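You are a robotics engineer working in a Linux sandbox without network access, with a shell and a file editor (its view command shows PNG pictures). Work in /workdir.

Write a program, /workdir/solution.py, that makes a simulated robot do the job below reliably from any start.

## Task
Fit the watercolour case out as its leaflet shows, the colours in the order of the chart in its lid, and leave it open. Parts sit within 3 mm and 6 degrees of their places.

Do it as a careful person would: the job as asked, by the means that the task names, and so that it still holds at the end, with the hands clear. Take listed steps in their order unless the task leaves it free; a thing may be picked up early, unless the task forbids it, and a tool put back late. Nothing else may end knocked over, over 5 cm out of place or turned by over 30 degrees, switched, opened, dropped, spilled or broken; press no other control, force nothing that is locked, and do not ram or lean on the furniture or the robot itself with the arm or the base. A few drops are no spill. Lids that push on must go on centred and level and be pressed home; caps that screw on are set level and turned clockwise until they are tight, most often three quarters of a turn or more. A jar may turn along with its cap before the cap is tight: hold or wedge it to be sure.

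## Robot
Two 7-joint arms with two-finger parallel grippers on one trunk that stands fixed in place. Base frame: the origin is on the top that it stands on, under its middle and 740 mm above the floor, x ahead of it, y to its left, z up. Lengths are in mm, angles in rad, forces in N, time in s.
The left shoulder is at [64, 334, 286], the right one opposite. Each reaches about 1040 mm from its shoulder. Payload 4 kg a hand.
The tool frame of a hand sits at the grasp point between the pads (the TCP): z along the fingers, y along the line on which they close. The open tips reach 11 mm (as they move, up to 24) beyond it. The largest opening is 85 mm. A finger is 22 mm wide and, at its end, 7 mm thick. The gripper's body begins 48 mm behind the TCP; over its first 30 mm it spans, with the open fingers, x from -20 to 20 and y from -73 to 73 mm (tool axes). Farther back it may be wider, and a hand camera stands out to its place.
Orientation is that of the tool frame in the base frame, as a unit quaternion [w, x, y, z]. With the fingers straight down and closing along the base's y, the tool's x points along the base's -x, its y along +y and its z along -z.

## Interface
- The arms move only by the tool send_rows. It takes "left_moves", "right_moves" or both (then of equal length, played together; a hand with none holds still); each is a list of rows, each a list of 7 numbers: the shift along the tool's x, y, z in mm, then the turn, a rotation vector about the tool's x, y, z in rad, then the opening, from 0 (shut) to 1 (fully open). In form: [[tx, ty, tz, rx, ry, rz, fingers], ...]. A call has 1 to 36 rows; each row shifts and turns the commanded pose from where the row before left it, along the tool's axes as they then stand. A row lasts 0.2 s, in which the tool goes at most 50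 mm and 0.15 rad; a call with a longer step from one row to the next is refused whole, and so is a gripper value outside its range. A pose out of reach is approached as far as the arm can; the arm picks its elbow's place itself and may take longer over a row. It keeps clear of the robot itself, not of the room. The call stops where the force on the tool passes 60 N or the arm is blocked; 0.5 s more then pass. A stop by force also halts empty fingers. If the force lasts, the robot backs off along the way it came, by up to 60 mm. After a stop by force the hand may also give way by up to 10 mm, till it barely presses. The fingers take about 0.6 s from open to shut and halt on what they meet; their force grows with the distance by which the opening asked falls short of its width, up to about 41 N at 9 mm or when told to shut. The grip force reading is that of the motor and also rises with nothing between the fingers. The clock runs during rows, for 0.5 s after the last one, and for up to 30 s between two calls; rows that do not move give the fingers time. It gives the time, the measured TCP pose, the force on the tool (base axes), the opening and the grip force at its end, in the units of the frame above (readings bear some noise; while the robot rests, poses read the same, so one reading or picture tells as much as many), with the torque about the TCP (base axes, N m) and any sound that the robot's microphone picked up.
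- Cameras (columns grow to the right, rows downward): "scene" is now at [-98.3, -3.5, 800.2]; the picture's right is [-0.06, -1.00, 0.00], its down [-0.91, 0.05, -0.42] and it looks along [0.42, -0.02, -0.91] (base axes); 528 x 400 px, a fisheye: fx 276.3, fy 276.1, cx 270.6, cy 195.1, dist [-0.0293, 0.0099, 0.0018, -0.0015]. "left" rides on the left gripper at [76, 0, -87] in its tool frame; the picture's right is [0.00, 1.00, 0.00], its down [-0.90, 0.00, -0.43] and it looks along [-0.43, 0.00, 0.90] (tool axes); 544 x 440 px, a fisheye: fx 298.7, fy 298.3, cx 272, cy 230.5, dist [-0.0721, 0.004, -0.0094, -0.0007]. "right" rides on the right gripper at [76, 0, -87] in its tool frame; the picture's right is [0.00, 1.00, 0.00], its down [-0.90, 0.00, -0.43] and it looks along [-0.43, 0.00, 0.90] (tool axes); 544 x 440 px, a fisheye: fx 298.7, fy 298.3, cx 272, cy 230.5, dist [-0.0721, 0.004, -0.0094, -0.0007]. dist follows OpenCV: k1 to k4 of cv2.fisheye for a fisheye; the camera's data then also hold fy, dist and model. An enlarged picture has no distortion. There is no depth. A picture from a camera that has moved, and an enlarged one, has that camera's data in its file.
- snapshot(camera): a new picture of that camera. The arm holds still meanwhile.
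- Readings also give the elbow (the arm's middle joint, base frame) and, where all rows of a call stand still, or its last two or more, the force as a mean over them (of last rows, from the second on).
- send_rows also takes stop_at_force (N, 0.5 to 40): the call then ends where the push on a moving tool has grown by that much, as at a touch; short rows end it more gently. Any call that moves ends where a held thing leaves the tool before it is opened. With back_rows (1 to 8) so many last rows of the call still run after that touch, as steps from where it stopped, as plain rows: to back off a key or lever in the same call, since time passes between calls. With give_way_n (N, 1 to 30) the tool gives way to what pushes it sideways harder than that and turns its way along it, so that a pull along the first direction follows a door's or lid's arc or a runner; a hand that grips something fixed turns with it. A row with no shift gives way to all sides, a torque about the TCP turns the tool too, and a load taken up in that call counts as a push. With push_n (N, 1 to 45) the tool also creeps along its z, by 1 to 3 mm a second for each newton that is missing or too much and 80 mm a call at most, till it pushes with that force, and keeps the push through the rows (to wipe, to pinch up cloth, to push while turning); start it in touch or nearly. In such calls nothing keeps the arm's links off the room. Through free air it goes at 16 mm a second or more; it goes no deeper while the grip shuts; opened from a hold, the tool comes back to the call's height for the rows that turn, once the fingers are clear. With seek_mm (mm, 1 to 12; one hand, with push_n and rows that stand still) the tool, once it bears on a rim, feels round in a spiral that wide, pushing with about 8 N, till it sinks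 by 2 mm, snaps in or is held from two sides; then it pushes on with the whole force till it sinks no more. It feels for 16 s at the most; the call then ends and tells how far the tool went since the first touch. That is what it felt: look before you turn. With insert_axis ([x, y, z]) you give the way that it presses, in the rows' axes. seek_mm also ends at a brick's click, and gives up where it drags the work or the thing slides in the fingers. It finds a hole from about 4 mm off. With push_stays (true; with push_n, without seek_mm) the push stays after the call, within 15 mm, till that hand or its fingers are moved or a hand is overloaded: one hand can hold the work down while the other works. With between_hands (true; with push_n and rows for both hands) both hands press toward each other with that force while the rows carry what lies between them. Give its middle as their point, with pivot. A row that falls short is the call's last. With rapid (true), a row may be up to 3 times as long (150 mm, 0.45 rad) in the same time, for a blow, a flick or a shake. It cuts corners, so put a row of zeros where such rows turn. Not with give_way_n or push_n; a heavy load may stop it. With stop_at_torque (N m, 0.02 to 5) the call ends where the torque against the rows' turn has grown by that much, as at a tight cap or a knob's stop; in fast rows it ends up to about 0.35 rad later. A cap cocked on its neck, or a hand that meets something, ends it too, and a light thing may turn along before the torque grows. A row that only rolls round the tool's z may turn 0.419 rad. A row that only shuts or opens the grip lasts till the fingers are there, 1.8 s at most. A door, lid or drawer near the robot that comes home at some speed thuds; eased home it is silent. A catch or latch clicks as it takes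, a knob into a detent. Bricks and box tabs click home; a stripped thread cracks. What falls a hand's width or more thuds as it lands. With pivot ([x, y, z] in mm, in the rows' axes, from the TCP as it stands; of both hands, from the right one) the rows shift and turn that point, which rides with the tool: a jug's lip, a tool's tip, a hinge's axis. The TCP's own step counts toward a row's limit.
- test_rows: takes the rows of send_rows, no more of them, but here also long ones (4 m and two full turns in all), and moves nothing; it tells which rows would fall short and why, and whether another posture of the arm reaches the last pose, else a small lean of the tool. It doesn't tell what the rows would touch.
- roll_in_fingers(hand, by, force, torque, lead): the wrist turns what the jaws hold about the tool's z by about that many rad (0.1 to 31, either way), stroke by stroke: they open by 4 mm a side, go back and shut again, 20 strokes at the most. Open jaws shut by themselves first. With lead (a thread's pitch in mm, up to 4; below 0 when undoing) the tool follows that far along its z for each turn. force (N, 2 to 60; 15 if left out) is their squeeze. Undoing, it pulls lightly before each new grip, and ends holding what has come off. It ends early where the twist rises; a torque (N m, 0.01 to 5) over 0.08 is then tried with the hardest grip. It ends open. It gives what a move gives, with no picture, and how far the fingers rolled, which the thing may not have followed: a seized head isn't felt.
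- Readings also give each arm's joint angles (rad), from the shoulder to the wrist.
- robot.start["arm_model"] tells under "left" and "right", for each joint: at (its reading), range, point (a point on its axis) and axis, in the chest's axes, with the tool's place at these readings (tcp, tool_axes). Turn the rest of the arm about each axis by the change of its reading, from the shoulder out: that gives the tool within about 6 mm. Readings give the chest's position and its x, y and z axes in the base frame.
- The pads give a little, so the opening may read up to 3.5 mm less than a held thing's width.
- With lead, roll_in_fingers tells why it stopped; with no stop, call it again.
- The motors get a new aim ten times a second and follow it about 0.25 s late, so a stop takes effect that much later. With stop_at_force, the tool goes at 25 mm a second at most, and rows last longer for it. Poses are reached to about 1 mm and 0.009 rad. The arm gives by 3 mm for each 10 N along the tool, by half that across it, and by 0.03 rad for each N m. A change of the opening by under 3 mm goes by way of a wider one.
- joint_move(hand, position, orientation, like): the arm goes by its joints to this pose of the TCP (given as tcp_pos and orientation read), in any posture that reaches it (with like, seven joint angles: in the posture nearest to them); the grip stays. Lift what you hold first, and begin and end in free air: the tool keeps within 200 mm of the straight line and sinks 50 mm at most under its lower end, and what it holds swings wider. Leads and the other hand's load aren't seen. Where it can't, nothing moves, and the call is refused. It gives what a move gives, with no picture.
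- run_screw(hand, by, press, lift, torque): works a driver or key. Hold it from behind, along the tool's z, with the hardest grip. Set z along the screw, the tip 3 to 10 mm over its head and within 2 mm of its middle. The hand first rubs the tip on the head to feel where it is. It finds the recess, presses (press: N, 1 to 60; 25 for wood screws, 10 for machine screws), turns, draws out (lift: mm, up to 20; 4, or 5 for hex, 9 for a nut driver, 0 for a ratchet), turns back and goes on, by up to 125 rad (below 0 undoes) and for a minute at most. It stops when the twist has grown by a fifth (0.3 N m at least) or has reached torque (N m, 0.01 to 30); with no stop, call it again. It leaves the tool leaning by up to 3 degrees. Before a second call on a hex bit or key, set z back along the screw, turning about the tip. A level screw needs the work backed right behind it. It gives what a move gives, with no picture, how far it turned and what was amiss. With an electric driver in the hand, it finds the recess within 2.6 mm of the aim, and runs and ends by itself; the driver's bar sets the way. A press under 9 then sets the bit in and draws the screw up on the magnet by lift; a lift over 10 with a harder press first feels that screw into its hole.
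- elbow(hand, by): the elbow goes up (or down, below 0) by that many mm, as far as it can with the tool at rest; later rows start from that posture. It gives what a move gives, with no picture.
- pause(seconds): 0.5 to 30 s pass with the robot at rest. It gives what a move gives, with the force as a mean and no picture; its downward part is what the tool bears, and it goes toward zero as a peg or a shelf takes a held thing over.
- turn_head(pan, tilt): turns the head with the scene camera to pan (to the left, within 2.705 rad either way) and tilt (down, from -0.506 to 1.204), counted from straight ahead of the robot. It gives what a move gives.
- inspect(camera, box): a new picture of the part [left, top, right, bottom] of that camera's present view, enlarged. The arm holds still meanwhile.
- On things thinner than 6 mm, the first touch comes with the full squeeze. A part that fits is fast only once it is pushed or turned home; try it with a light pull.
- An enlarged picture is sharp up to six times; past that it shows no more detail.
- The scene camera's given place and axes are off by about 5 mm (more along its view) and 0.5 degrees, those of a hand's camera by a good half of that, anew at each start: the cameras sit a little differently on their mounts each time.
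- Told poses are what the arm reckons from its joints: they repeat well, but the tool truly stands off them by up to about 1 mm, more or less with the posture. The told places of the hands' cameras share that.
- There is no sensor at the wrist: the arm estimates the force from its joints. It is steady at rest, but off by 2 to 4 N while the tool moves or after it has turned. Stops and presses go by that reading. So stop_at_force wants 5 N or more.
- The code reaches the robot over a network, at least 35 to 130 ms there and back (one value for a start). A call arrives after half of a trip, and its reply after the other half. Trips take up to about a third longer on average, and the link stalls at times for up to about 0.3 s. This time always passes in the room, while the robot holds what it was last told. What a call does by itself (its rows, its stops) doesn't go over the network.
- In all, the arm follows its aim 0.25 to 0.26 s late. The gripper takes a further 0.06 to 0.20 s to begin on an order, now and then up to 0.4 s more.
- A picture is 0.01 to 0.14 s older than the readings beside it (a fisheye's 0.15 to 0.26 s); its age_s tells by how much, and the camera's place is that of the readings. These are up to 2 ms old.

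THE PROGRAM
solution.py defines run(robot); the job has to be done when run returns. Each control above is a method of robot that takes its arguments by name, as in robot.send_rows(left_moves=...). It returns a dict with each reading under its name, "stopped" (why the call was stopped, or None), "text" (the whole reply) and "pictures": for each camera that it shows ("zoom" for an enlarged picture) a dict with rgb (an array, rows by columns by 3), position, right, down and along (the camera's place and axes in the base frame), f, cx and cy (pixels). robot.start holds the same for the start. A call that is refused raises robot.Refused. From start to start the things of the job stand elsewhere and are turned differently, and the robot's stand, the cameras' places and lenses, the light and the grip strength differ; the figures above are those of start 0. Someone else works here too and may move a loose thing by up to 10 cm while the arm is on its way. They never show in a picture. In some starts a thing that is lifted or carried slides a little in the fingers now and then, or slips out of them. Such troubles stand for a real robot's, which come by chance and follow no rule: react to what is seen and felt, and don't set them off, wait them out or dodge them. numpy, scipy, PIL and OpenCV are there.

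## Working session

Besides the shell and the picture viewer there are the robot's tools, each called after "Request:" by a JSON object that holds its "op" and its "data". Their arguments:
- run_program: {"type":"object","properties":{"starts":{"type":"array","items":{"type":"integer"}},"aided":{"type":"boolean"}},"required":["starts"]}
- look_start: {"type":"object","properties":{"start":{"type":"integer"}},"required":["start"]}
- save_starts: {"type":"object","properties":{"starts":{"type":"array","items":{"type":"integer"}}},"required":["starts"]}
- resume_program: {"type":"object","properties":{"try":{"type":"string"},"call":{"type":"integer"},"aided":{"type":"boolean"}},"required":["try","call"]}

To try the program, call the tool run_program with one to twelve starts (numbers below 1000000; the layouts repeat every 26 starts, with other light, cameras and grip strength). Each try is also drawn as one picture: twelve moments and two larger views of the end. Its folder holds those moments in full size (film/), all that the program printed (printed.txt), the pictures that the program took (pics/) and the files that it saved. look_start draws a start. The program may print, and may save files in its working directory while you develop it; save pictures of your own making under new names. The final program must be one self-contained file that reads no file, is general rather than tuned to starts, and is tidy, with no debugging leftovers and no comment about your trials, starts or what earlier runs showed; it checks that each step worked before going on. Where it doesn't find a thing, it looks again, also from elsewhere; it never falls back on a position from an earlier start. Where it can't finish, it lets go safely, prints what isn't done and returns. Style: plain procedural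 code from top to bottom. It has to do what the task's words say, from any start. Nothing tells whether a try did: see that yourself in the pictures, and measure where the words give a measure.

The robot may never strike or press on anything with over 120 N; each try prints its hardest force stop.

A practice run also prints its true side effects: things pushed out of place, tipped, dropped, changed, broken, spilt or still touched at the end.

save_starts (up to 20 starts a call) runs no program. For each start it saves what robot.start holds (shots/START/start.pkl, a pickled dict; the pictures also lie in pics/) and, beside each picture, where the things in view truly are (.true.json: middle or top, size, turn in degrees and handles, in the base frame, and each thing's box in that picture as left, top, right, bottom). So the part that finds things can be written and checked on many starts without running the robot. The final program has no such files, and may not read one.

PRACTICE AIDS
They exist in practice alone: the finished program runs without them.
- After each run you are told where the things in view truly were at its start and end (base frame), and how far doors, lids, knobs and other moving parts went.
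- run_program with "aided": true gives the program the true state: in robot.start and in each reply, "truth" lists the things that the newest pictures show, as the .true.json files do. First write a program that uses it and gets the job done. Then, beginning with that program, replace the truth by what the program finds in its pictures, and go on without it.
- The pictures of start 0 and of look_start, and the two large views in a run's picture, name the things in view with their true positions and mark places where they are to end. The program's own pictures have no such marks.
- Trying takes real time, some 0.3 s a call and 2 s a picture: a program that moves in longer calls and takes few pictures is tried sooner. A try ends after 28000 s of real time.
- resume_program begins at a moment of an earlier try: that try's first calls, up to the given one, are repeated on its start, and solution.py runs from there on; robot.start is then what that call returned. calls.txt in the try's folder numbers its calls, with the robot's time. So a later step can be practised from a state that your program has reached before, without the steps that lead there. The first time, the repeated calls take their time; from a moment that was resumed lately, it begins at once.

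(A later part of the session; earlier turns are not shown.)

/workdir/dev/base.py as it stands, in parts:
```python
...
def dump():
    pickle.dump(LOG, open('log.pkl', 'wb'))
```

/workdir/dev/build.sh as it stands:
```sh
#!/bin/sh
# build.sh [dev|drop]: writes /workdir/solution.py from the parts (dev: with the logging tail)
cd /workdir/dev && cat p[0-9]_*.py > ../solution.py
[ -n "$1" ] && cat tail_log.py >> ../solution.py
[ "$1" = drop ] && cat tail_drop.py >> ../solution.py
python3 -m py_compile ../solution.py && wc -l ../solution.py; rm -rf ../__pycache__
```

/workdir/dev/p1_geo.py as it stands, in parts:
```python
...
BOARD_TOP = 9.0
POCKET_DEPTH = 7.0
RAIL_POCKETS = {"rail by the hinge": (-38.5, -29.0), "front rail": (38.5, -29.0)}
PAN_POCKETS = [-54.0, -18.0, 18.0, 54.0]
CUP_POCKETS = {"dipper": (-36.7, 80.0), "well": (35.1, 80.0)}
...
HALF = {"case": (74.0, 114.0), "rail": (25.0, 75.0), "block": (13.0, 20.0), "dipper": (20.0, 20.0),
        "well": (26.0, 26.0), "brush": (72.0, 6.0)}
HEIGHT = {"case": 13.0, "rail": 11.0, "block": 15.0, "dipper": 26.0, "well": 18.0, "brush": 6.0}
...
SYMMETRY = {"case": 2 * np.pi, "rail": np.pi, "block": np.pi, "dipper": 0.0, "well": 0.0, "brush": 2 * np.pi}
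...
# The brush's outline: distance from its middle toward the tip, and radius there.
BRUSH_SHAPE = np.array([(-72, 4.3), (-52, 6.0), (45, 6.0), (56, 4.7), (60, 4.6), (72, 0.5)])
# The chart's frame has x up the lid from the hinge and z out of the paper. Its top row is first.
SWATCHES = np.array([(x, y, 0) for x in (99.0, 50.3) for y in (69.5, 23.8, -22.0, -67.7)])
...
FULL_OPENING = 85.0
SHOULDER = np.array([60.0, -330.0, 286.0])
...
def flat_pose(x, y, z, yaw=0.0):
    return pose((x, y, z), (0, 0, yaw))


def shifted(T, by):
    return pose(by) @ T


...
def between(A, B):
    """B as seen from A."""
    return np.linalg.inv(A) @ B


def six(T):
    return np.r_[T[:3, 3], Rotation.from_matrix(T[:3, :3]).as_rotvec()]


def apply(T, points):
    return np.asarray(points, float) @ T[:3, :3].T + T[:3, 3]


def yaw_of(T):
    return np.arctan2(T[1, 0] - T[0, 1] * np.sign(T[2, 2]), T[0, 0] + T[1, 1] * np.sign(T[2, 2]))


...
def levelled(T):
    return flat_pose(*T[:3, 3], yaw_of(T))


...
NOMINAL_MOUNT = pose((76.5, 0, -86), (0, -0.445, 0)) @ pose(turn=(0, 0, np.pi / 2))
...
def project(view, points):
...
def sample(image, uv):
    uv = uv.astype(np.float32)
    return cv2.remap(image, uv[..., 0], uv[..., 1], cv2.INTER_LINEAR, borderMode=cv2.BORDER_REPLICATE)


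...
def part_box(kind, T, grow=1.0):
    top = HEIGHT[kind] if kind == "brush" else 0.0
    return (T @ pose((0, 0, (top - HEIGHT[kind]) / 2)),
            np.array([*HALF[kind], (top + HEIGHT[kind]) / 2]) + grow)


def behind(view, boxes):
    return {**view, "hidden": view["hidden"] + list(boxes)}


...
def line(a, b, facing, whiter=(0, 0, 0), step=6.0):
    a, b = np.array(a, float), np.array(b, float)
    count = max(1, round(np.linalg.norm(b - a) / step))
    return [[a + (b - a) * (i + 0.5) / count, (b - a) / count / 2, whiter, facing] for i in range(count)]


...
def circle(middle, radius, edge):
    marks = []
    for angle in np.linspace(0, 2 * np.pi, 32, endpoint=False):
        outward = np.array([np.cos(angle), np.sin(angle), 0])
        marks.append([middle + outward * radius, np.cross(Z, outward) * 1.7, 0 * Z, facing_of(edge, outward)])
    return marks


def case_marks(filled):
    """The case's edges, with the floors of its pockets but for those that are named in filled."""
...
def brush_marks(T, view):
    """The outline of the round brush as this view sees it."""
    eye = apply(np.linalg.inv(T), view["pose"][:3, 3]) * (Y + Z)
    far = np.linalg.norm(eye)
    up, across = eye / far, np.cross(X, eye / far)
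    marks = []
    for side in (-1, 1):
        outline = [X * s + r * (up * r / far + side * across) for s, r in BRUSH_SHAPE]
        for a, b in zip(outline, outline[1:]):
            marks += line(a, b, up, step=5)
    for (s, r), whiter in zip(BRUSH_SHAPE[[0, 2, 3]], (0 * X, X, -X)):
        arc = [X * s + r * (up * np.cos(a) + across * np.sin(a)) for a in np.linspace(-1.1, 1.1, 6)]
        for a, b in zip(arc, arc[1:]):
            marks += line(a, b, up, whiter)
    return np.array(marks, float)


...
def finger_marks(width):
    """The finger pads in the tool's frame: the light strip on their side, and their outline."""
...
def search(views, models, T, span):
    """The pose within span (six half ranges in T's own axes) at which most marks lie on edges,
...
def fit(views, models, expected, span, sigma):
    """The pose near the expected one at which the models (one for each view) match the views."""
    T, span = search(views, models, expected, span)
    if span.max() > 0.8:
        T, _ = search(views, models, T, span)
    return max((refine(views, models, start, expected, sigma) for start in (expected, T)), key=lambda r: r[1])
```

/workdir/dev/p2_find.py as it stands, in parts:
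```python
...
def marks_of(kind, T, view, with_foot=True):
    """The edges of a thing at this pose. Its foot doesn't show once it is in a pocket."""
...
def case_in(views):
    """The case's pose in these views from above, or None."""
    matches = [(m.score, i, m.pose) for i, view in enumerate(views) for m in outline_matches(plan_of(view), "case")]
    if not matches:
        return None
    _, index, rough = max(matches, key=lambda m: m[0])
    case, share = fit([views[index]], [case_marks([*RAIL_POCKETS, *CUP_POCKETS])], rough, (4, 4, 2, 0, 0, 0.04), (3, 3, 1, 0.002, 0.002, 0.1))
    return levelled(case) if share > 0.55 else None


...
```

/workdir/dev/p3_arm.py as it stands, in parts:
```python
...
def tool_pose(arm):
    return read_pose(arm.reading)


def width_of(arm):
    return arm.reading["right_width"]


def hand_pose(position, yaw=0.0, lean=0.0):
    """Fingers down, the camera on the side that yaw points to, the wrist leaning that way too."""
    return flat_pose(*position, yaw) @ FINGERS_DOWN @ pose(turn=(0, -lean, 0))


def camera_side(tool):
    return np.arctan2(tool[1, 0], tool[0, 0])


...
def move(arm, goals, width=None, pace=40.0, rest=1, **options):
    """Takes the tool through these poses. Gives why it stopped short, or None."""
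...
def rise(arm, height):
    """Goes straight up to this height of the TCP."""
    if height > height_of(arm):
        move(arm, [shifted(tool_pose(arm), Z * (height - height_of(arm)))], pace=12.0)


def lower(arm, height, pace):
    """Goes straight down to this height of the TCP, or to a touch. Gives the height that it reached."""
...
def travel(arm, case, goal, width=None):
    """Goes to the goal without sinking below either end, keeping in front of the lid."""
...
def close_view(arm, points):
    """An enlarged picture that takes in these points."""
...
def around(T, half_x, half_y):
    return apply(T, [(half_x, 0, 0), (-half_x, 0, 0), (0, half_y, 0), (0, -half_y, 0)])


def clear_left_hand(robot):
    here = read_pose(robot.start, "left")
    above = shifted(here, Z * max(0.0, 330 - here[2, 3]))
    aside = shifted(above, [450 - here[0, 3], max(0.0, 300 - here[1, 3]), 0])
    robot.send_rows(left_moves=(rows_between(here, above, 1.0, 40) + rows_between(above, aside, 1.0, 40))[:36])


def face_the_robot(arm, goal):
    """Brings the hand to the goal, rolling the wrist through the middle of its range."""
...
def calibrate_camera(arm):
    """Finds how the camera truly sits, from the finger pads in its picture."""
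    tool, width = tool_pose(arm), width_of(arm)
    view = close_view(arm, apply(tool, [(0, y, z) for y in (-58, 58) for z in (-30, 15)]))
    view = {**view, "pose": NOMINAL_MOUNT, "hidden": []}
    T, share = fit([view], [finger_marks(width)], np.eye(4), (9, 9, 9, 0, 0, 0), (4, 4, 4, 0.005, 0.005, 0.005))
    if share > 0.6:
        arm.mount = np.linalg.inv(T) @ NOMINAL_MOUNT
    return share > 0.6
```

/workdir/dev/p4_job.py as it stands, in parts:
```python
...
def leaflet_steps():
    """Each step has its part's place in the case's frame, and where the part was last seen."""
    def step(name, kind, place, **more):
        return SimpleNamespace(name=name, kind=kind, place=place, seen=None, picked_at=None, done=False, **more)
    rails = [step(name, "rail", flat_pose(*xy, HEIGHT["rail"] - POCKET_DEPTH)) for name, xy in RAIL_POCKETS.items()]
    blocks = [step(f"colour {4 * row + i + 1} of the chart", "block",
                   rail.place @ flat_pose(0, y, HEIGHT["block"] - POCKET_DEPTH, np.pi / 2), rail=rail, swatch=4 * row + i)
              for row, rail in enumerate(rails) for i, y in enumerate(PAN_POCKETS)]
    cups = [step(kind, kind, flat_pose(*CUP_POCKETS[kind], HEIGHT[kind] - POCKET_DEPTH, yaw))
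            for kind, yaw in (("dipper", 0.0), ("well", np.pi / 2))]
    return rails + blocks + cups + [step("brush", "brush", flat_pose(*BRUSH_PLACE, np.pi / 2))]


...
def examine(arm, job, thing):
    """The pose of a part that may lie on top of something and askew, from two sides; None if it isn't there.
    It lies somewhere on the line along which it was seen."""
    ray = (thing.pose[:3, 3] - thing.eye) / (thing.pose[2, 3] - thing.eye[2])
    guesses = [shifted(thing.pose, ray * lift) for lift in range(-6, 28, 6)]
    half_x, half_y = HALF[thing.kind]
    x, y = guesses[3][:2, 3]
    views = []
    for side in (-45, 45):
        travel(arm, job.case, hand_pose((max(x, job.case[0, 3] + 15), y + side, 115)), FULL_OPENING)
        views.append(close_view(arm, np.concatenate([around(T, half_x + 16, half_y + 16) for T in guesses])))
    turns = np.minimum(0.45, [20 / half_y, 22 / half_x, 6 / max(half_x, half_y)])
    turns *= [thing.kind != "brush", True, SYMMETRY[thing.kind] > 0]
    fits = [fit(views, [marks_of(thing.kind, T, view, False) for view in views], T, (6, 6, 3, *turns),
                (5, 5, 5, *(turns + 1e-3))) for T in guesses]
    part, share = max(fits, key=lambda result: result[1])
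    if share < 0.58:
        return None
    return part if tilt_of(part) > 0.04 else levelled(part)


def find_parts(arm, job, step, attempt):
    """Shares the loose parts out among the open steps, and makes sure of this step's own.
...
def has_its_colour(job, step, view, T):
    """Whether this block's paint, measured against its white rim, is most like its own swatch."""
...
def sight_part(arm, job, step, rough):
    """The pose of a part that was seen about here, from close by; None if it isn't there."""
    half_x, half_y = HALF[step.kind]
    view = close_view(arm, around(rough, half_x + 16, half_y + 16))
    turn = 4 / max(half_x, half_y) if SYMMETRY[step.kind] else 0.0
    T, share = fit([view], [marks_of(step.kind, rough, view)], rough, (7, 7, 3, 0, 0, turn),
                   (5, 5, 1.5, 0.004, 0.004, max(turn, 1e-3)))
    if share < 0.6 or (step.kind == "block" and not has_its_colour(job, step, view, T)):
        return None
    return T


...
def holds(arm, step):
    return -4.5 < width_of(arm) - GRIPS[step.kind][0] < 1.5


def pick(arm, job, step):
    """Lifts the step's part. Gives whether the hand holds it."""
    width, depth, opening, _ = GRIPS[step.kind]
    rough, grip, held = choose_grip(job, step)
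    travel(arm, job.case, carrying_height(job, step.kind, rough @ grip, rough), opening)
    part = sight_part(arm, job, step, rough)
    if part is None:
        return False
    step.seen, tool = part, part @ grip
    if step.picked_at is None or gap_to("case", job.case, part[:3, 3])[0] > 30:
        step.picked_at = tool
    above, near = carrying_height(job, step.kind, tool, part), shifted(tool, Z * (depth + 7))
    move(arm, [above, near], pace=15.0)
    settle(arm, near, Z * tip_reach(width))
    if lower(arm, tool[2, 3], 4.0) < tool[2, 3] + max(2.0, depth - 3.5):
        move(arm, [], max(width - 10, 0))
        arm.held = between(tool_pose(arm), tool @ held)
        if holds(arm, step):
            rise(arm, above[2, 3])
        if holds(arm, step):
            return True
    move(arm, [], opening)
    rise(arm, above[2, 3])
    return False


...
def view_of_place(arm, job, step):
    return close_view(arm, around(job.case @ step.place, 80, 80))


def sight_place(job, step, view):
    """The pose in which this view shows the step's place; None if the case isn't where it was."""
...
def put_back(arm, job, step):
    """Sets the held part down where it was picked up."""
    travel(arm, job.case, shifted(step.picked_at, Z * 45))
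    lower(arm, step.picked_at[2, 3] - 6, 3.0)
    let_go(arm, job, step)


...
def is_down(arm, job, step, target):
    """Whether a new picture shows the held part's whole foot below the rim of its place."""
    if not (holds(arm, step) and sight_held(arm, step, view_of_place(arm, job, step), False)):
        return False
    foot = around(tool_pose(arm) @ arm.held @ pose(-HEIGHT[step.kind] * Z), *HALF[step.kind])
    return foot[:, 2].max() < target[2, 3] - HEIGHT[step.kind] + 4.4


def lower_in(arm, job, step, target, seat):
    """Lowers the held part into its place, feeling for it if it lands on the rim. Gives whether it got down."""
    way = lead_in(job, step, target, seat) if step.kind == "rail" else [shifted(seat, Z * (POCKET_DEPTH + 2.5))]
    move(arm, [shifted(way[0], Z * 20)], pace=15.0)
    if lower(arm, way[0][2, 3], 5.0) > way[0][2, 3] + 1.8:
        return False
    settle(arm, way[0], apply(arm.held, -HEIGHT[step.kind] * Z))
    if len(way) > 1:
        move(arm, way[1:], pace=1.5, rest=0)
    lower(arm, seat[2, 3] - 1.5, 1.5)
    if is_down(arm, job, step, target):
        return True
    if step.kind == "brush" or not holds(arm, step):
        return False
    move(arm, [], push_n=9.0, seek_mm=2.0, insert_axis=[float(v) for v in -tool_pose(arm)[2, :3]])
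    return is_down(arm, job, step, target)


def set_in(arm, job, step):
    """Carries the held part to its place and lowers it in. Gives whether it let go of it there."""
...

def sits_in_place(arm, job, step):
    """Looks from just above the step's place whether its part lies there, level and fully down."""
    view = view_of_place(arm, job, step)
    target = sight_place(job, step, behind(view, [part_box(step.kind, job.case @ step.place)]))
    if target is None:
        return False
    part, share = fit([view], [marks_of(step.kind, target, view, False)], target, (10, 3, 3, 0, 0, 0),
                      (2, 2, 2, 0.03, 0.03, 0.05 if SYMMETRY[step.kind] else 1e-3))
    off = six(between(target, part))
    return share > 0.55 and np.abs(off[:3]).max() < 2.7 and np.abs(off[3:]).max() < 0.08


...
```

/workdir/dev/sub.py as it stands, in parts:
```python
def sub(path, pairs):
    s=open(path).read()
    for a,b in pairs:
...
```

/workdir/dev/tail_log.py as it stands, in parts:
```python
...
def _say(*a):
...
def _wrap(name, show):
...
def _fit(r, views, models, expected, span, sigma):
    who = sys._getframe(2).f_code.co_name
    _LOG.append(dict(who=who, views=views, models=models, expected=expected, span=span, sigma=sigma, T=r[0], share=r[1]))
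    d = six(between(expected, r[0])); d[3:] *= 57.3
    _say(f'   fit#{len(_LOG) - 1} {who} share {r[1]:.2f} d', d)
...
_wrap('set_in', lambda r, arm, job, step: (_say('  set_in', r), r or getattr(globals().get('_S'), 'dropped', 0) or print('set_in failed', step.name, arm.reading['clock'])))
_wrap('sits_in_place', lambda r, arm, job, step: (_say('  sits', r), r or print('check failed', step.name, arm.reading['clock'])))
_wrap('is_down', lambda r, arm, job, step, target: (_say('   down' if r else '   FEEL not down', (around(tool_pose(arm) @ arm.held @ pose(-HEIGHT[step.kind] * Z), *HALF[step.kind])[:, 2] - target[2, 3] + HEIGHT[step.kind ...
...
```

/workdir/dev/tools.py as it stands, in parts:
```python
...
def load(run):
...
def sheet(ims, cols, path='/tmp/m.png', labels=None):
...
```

View /tmp/m.png

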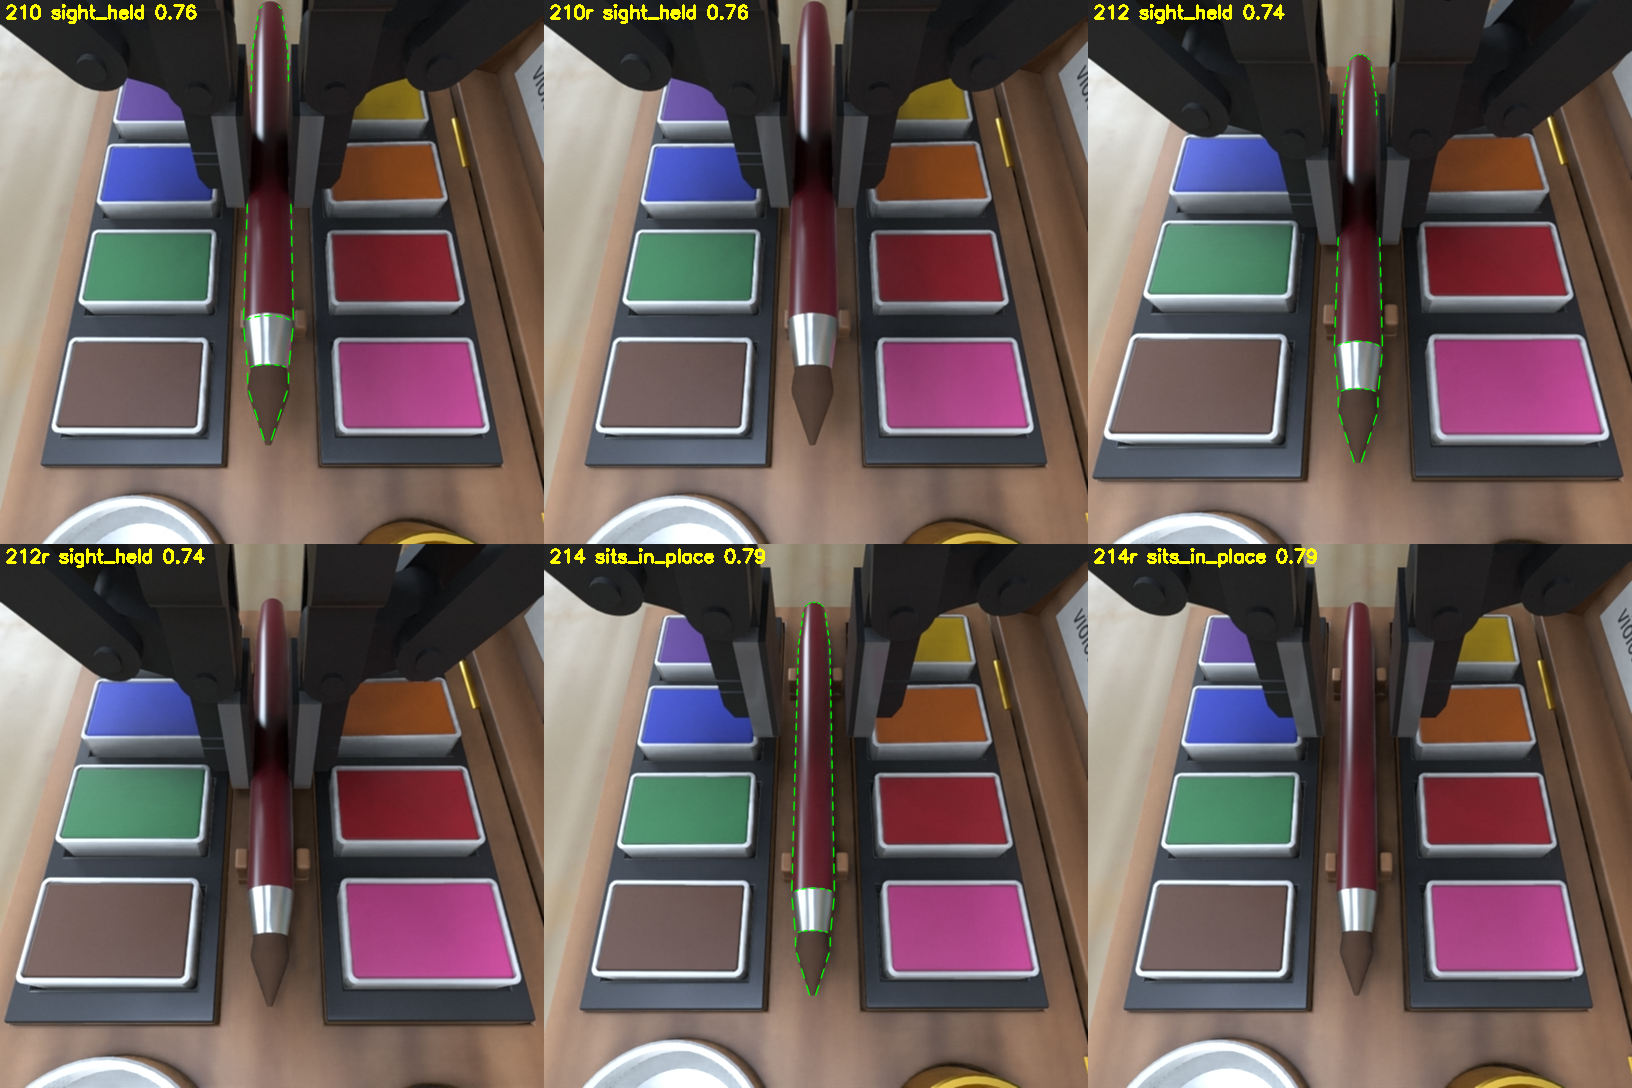

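```bash
cd /workdir/dev; cat > m_brush.py <<'EOF'
from tools import *
import G,glob,warnings; warnings.simplefilter('ignore')
np.set_printoptions(suppress=True,precision=2,linewidth=200)
E=[]
for run in sorted(glob.glob('/workdir/runs/02[01]_*')):
    try: L=pickle.load(open(f'{run}/log.pkl','rb'))
    except Exception: continue
    k=[i for i,e in enumerate(L) if e['who']=='sits_in_place']
    if len(k)<13: continue
    s=L[k[-1]]
    p=[e for e in L[:k[-1]] if e['who']=='sight_part'][-1]
    h=[e for e in L[:k[-1]] if e['who']=='sight_held'][-1]
    E.append(dict(run=run,sit=s,part=p,held=h))
    print(run[-12:],'part',G.six(p['T'])[:3],round(G.yaw_of(p['T'])*57.3),'cam',round(G.camera_side(p['views'][0]['tool'])*57.3),'sit',G.six(G.between(s['expected'],s['T']))*[1,1,1,57,57,57],round(G.camera_side(s['views'][0]['tool'])*57.3))
pickle.dump(E,open('/tmp/brush.pkl','wb'))
EOF
python3 m_brush.py; cat G.py
```

```text
/020_start11 part [ 235.65 -494.65   22.62] 90 cam -91 sit [ 0.43 -0.06  0.42 -0.02 -0.14  0.15] -90
/020_start12 part [ 235.38 -494.62   22.58] 90 cam -91 sit [-0.48  0.78  0.68  0.02  0.23 -0.02] -90
/020_start13 part [ 235.94 -494.93   22.31] 90 cam 89 sit [ 0.03  0.4   1.23 -0.08 -1.03  0.04] 90
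/020_start14 part [ 236.03 -495.81   22.53] 90 cam 89 sit [-0.34  0.44  1.29 -0.06 -1.24  0.25] 90
s/020_start6 part [ 235.48 -544.7    22.26] 90 cam 90 sit [ 0.33 -0.31  1.58 -0.06 -1.47 -0.21] 89
s/020_start7 part [ 235.25 -545.55   22.78] 90 cam 89 sit [-0.42  0.68  1.23 -0.1  -1.15 -0.05] 90
s/020_start8 part [ 235.56 -544.98   21.88] 90 cam 89 sit [-0.14  0.6   1.42 -0.1  -1.45  0.16] 90
s/020_start9 part [ 235.82 -494.8    22.  ] 90 cam 90 sit [ 0.29  0.44  1.88 -0.02 -1.65  0.14] 90
/021_start15 part [ 235.5  -544.86   22.07] 90 cam 89 sit [-0.17  0.43  1.47 -0.07 -1.72  0.44] 90
/021_start16 part [ 235.96 -545.21   22.27] 90 cam 90 sit [ 0.38  0.32  1.67 -0.01 -1.55  0.02] 90
/021_start17 part [ 234.97 -545.28   22.1 ] 90 cam -91 sit [-0.28  0.23  0.13 -0.01  0.23  0.31] -90
/021_start18 part [ 235.11 -545.44   22.23] 90 cam 89 sit [-0.16  0.57  0.69 -0.08 -1.13  0.12] 90
/021_start19 part [ 235.29 -494.85   22.3 ] 90 cam 89 sit [ 0.09  0.66  1.72 -0.04 -1.38 -0.12] 90
/021_start22 part [ 235.9  -545.19   22.37] 90 cam 90 sit [-0.05  0.57  1.21 -0.04 -1.16  0.12] 90
/021_start23 part [ 235.8  -544.6    21.87] 90 cam 90 sit [ 0.62  0.73  2.49  0.02 -2.01  0.09] 90
/021_start25 part [ 235.69 -494.54   21.79] 90 cam 90 sit [ 0.75 -0.12  2.09 -0.02 -1.97 -0.15] 90
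/021_start26 part [ 235.19 -545.32   22.63] 90 cam 90 sit [-0.23 -0.1   1.1  -0.06 -1.21  0.16] 90
/021_start27 part [ 235.9  -545.13   22.41] 90 cam 89 sit [ 0.92  0.59  1.2  -0.1  -1.42 -0.1 ] 90
import glob
for _f in sorted(glob.glob('/workdir/dev/p[0-9]_*.py')): exec(compile(open(_f).read(), _f, 'exec'))
```

```bash
cd /workdir/dev; cat > m_brush2.py <<'EOF'
from tools import *
import G,warnings; warnings.simplefilter('ignore')
E=pickle.load(open('/tmp/brush.pkl','rb'))
def rect(v,T):
    s=np.arange(-80,80,0.1); y=np.arange(-10,10,0.1)
    P=np.stack(np.meshgrid(y,s,indexing='ij'),-1)
    W=G.apply(T,np.c_[P[...,1].ravel(),P[...,0].ravel(),np.zeros(P.size//2)])
    return G.sample(v['rgb'].astype(np.float32),G.project(v,W).reshape(len(y),len(s),2))
ims=[]
for key in ('sit','part'):
  for side in (1,-1):
    acc=[]
    for e in E:
        f=e[key]; v=f['views'][0]
        if np.sign(G.camera_side(v['tool']))!=side: continue
        T=G.levelled(f['T']); T[2,3]=f['expected'][2,3] if key=='sit' else 22.3
        T,_=G.fit([v],[G.marks_of('brush',T,v)],T,(2,1,0,0,0,0),(5,5,.001,.0001,.0001,.02))
        acc.append(rect(v,T))
    im=np.clip(np.mean(acc,0)*1.3,0,255).astype(np.uint8)[...,::-1].copy()
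    for s in range(-80,80,10): cv2.line(im,((s+80)*10,0),((s+80)*10,12),(0,255,0)); cv2.putText(im,str(s),((s+80)*10+2,12),0,.4,(0,255,0))
    for s,r in G.BRUSH_SHAPE:
        for k in (-1,1): cv2.circle(im,(int((s+80)*10),int(100+k*r*10)),2,(0,255,255),-1)
    ims.append(im)
sheet(ims,1)
EOF
python3 m_brush2.py
```

```text
(no output)
```

View /tmp/m.png

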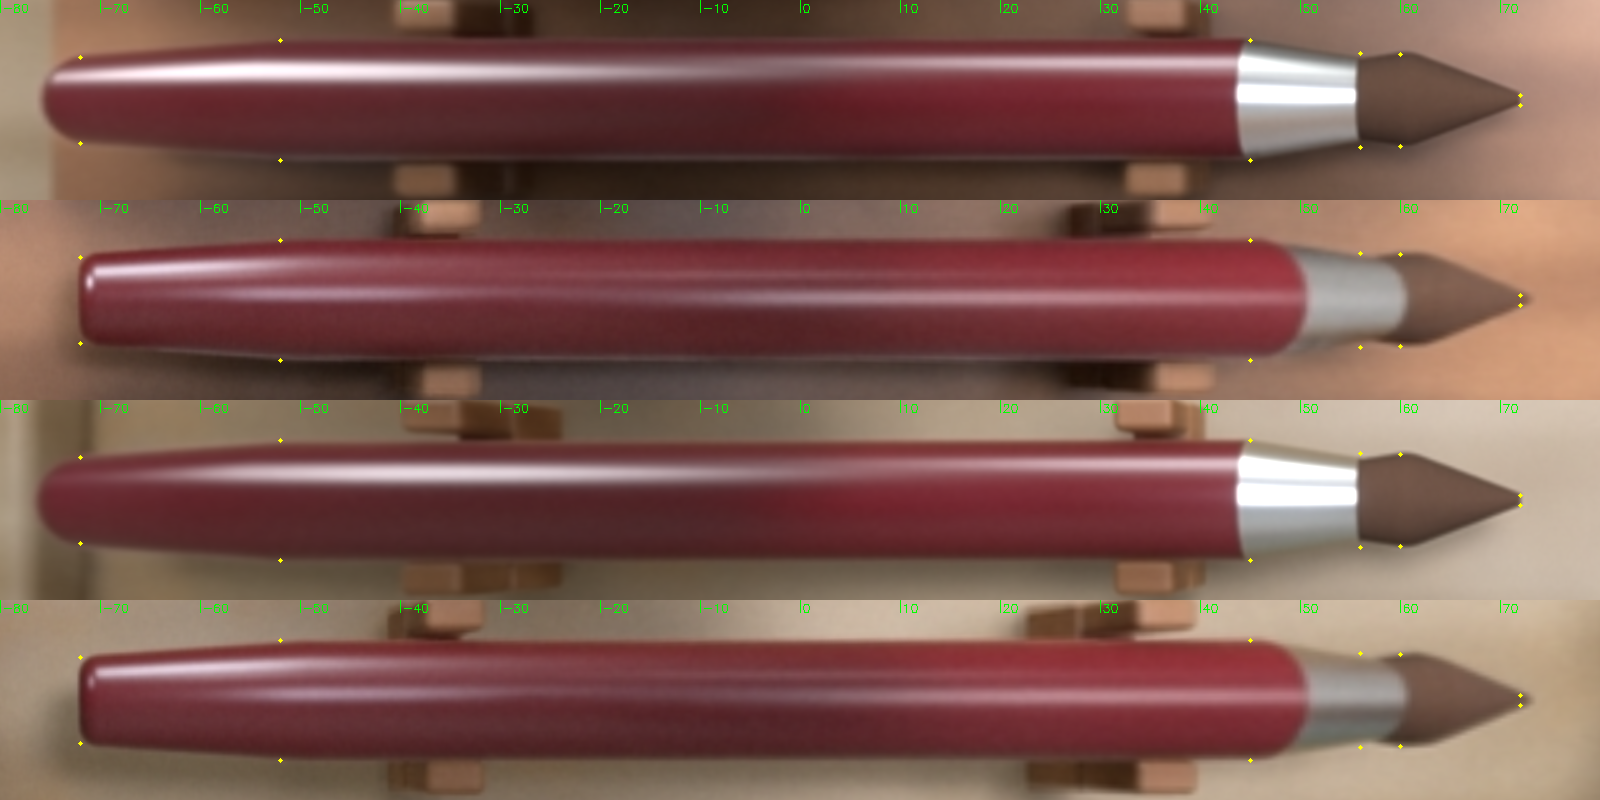

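```bash
cd /workdir/dev; cat > m_brush3.py <<'EOF'
from tools import *
import G,warnings; warnings.simplefilter('ignore')
from G import X,Y,Z,line,apply
np.set_printoptions(suppress=True,precision=2,linewidth=200)
E=pickle.load(open('/tmp/brush.pkl','rb'))
def marks(T,view,shape,rings):
    eye = apply(np.linalg.inv(T), view["pose"][:3, 3]) * (Y + Z)
    far = np.linalg.norm(eye)
    up, across = eye / far, np.cross(X, eye / far)
    m = []
    for side in (-1, 1):
        outline = [X * s + r * (up * r / far + side * across) for s, r in shape]
        for a, b in zip(outline, outline[1:]):
            m += line(a, b, up, step=5)
    for (s, r, whiter) in rings:
        arc = [X * s + r * (up * np.cos(a) + across * np.sin(a)) for a in np.linspace(-1.1, 1.1, 6)]
        for a, b in zip(arc, arc[1:]):
            m += line(a, b, up, whiter*X)
    return np.array(m, float)
def test(shape,rings):
  print(shape,rings)
  for key in ('sit','part','held'):
    for side in (1,-1):
      out=[]
      for e in E:
        f=e[key]; v=f['views'][0]
        if np.sign(G.camera_side(v['tool']))!=side: continue
        T0=f['expected'].copy()
        if key=='part': T0=G.levelled(f['T']); T0[2,3]=22.3
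        if key=='held': T0[2,3]+=0
        T,sh=G.fit([v],[marks(T0,v,shape,rings)],T0,(3,1,2,0,0.05,0),(3,1,2.5,.01,.1,.03))
        d=G.six(G.between(T0,T)); out.append([d[0],d[2],d[4]*57.3,sh])
      print('  ',key,side,np.mean(out,0),np.std(out,0))
test([(-72, 4.3), (-52, 6.0), (45, 6.0), (56, 4.7), (60, 4.6), (72, 0.5)],[(-72,4.3,0),(45,6,1),(56,4.7,-1)])
test([(-71.6, 4.3), (-50, 5.95), (45, 5.95), (56, 4.1), (60.5, 4.6), (72, 0.4)],[(-71.8,3.6,0),(45,5.9,1),(56,4.1,-1)])
test([(-71.6, 4.4), (-50, 6), (45, 6), (56, 4.1), (60.5, 4.7), (72, 0.4)],[(-71.8,3.6,0),(45,5.9,1),(56,4.1,-1)])
test([(-71.6, 4.4), (-50, 5.9), (45, 5.9), (56, 4.1), (60.5, 4.7), (72, 0.4)],[(-71.8,4,0),(44.7,5.9,1),(56,4.1,-1)])
EOF
python3 m_brush3.py
```

```text
[(-72, 4.3), (-52, 6.0), (45, 6.0), (56, 4.7), (60, 4.6), (72, 0.5)] [(-72, 4.3, 0), (45, 6, 1), (56, 4.7, -1)]
   sit 1 [ 0.23  1.88 -1.71  0.83] [0.4  0.49 0.33 0.03]
   sit -1 [-0.12  0.46  0.17  0.76] [0.4  0.24 0.23 0.02]
   part 1 [-0.19 -1.11  0.73  0.78] [0.11 0.6  0.43 0.05]
   part -1 [ 0.11 -2.06 -2.67  0.84] [0.05 0.77 0.72 0.03]
   held 1 [ 0.41  0.41 -2.27  0.79] [0.24 0.78 0.65 0.06]
   held -1 [ 0.39 -2.1  -2.82  0.83] [0.24 0.43 0.15 0.01]
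[(-71.6, 4.3), (-50, 5.95), (45, 5.95), (56, 4.1), (60.5, 4.6), (72, 0.4)] [(-71.8, 3.6, 0), (45, 5.9, 1), (56, 4.1, -1)]
   sit 1 [ 0.16  2.36 -1.37  0.85] [0.39 0.4  0.3  0.04]
   sit -1 [-0.33  0.66 -0.36  0.82] [0.39 0.62 0.43 0.03]
   part 1 [-0.11  0.29  0.47  0.85] [0.11 0.58 0.43 0.06]
   part -1 [-0.18 -0.9  -2.11  0.93] [0.04 0.47 0.57 0.02]
   held 1 [ 0.35  0.58 -2.28  0.88] [0.22 0.89 0.78 0.05]
   held -1 [ 0.09 -1.24 -2.26  0.94] [0.25 0.42 0.43 0.01]
[(-71.6, 4.4), (-50, 6), (45, 6), (56, 4.1), (60.5, 4.7), (72, 0.4)] [(-71.8, 3.6, 0), (45, 5.9, 1), (56, 4.1, -1)]
   sit 1 [ 0.07  2.   -1.16  0.85] [0.39 0.41 0.3  0.04]
   sit -1 [-0.3   0.43 -0.6   0.84] [0.4  0.34 0.21 0.02]
   part 1 [-0.22 -0.36  0.93  0.8 ] [0.11 0.59 0.44 0.08]
   part -1 [-0.16 -1.31 -2.56  0.92] [0.04 0.45 0.56 0.04]
   held 1 [ 0.31  0.33 -2.29  0.87] [0.24 0.85 0.61 0.05]
   held -1 [ 0.12 -1.59 -2.65  0.94] [0.24 0.45 0.46 0.01]
[(-71.6, 4.4), (-50, 5.9), (45, 5.9), (56, 4.1), (60.5, 4.7), (72, 0.4)] [(-71.8, 4, 0), (44.7, 5.9, 1), (56, 4.1, -1)]
   sit 1 [ 0.11  1.42 -1.01  0.82] [0.36 0.3  0.23 0.04]
   sit -1 [-0.37  1.45  0.37  0.82] [0.38 0.61 0.38 0.02]
   part 1 [-0.04  0.22  0.2   0.93] [0.08 0.22 0.29 0.03]
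   part -1 [-0.16 -0.51 -1.71  0.92] [0.05 0.64 0.72 0.02]
   held 1 [ 0.14 -0.21 -1.36  0.92] [0.21 0.67 0.58 0.05]
   held -1 [ 0.1  -0.92 -1.99  0.94] [0.25 0.38 0.38 0.01]
```

```bash
cd /workdir/dev; cat > _e.py <<'EOF'
from sub import sub
sub('p1_geo.py',[
('''BRUSH_SHAPE = np.array([(-72, 4.3), (-52, 6.0), (45, 6.0), (56, 4.7), (60, 4.6), (72, 0.5)])
''','''BRUSH_SHAPE = [(-71.6, 4.4), (-50.0, 5.9), (45.0, 5.9), (56.0, 4.1), (60.5, 4.7), (72.0, 0.4)]
# The same for its butt and the ends of its ferrule, with the way to their whiter side.
BRUSH_RINGS = [(-71.8, 4.0, 0), (44.7, 5.9, 1), (56.0, 4.1, -1)]
'''),
('''    for (s, r), whiter in zip(BRUSH_SHAPE[[0, 2, 3]], (0 * X, X, -X)):
''','''    for s, r, whiter in BRUSH_RINGS:
'''),
('''line(a, b, up, whiter)''','''line(a, b, up, whiter * X)'''),
])
sub('p2_find.py',[
('''    case, share = fit([views[index]], [case_marks([*RAIL_POCKETS, *CUP_POCKETS])], rough, (4, 4, 2, 0, 0, 0.04), (3, 3, 1, 0.002, 0.002, 0.1))
''','''    marks = case_marks([*RAIL_POCKETS, *CUP_POCKETS])
    case, share = fit([views[index]], [marks], rough, (4, 4, 2, 0, 0, 0.04), (3, 3, 1, 0.002, 0.002, 0.1))
'''),
])
sub('p3_arm.py',[
('''def hand_pose(''','''def is_empty(arm):
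    return width_of(arm) < arm.opening * FULL_OPENING + 2


def hand_pose('''),
('''    """Finds how the camera truly sits, from the finger pads in its picture."""
    tool, width = tool_pose(arm), width_of(arm)
    view = close_view(arm, apply(tool, [(0, y, z) for y in (-58, 58) for z in (-30, 15)]))
    view = {**view, "pose": NOMINAL_MOUNT, "hidden": []}
    T, share = fit([view], [finger_marks(width)], np.eye(4), (9, 9, 9, 0, 0, 0), (4, 4, 4, 0.005, 0.005, 0.005))
    if share > 0.6:
        arm.mount = np.linalg.inv(T) @ NOMINAL_MOUNT
    return share > 0.6
''','''    """Finds how the camera truly sits, from the finger pads in its picture; if need be, over other ground."""
    for _ in range(4):
        tool, marks = tool_pose(arm), finger_marks(width_of(arm))
        view = close_view(arm, apply(tool, [(0, y, z) for y in (-58, 58) for z in (-30, 15)]))
        view = {**view, "pose": NOMINAL_MOUNT, "hidden": []}
        T, share = fit([view], [marks], np.eye(4), (9, 9, 9, 0, 0, 0), (4, 4, 4, 0.005, 0.005, 0.005))
        if share > 0.6:
            arm.mount = np.linalg.inv(T) @ NOMINAL_MOUNT
            return True
        move(arm, [shifted(tool, (60, 50, 0))])
    return False
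'''),
])
sub('p4_job.py',[
('''    blocks = [step(f"colour {4 * row + i + 1} of the chart", "block",
                   rail.place @ flat_pose(0, y, HEIGHT["block"] - POCKET_DEPTH, np.pi / 2), rail=rail, swatch=4 * row + i)
              for row, rail in enumerate(rails) for i, y in enumerate(PAN_POCKETS)]
''','''    blocks = [step(f"colour {i + 1} of the chart", "block",
                   rail.place @ flat_pose(0, y, HEIGHT["block"] - POCKET_DEPTH, np.pi / 2), rail=rail, swatch=i)
              for i, (rail, y) in enumerate(product(rails, PAN_POCKETS))]
'''),
('''    if share < 0.58:
        return None
''','''    if share < 0.58 or any(s.done and np.linalg.norm(between(job.case @ s.place, part)[:3, 3]) < 4 for s in job.steps):
        return None
'''),
('''    if share < 0.6 or (step.kind == "block" and not has_its_colour(job, step, view, T)):
        return None
    return T
''','''    if share < (0.7 if step.kind == "rail" else 0.6):
        return None
    return T if step.kind != "block" or has_its_colour(job, step, view, T) else None
'''),
('''            rise(arm, above[2, 3])
        if holds(arm, step):
            return True
    move(arm, [], opening)
''','''            rise(arm, above[2, 3])
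            return not is_empty(arm)
    move(arm, [], opening)
'''),
('''    move(arm, [], opening)
    arm.held = None
''','''    move(arm, [], opening)
'''),
('''    lower(arm, seat[2, 3] - 1.5, 1.5)
    if is_down(arm, job, step, target):
        return True
    if step.kind == "brush" or not holds(arm, step):
        return False
''','''    reached = lower(arm, seat[2, 3] - 1.5, 1.5)
    if not holds(arm, step):
        return False
    if step.kind == "brush":
        return reached < seat[2, 3] + 3.0
    if is_down(arm, job, step, target):
        return True
'''),
('''    if holds(arm, step):
        put_back(arm, job, step)
    arm.held = None
    return False
''','''    if not is_empty(arm):
        put_back(arm, job, step)
    return False
'''),
])
s=open('p4_job.py').read()
s=s[:s.index('def sits_in_place')]+'''def sits_in_place(job, step, view, allowed):
    """Whether this view shows the step's part level and within so many mm of its place."""
    target = sight_place(job, step, behind(view, [part_box(step.kind, job.case @ step.place)]))
    if target is None:
        return False
    part, share = fit([view], [marks_of(step.kind, target, view, False)], target, (10, 3, 3, 0, 0, 0),
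                      (2, 2, 2, 0.03, 0.03, 0.05 if SYMMETRY[step.kind] else 1e-3))
    off = six(between(target, part))
    return share > 0.55 and np.abs(off[:3]).max() < allowed and np.abs(off[3:]).max() < 0.08


# ---------------------------------------------------------------- the job
def take_step(arm, job, step):
    """Finds the step's part, sets it in and checks it; whatever fails, it starts with a new search."""
    for attempt in range(6):
        if step.seen is None:
            find_parts(arm, job, step, attempt // 2)
        if step.seen is not None and pick(arm, job, step) and set_in(arm, job, step):
            step.done = sits_in_place(job, step, view_of_place(arm, job, step), 2.7)
        step.seen = None
        if step.done:
            return


def look_over(arm, job):
    """Looks at the full case from two sides, and opens each step again whose part shows from neither.
    The blocks answer for the rails under them."""
    views = []
    for side in (-50, 30):
        travel(arm, job.case, job.case @ hand_pose((10, side, 130)), FULL_OPENING)
        views.append(close_view(arm, around(job.case, *HALF["case"])))
    for step in job.steps:
        step.done = step.kind == "rail" or any([sits_in_place(job, step, view, 3.5) for view in views])


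def fit_out(arm, job):
    """Takes the open steps in their order, as far as they succeed."""
    for _ in range(2):
        for step in job.steps:
            if not step.done:
                take_step(arm, job, step)
            if not step.done:
                return
        look_over(arm, job)
        if all(step.done for step in job.steps):
            return


def withdraw(arm):
    """Sets down what the hand may still hold, and raises it clear."""
    if not is_empty(arm):
        lower(arm, BOARD_TOP + 15, 5.0)
        move(arm, [], width_of(arm) + 6)
    rise(arm, 240)


def run(robot):
    arm = SimpleNamespace(robot=robot, reading=robot.start, opening=1.0, mount=NOMINAL_MOUNT, held=None)
    job = SimpleNamespace(steps=leaflet_steps(), case=None, swatches=None)
    try:
        clear_left_hand(robot)
        face_the_robot(arm, hand_pose((SHOULDER[0] + 270, SHOULDER[1] - 165, 240)))
        if calibrate_camera(arm):
            fit_out(arm, job)
        else:
            print("The hand's camera doesn't show the fingers plainly.")
    except robot.Refused as refusal:
        print("A call was refused:", refusal)
    withdraw(arm)
    missing = [step.name for step in job.steps if not step.done]
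    print("Not done: " + ", ".join(missing) if missing else "The case is fitted out and stands open.")
'''
open('p4_job.py','w').write(s)
sub('tail_log.py',[('''_wrap('sits_in_place', lambda r, arm, job, step: (_say('  sits', r), r or print('check failed', step.name, arm.reading['clock'])))''',
'''_wrap('sits_in_place', lambda r, job, step, view, allowed: (_say('  sits', step.name, allowed, r), r or print('check failed', step.name, allowed)))'''),
("    who = sys._getframe(2).f_code.co_name\n","    who = sys._getframe(2).f_code.co_name\n    if who == 'sits_in_place' and sys._getframe(2).f_locals['allowed'] > 3: who = 'over_' + sys._getframe(2).f_locals['step'].kind\n")])
EOF
python3 _e.py && ./build.sh dev && awk 'length>120{print FILENAME": "FNR}' p*.py
```

```text
1102 ../solution.py
```

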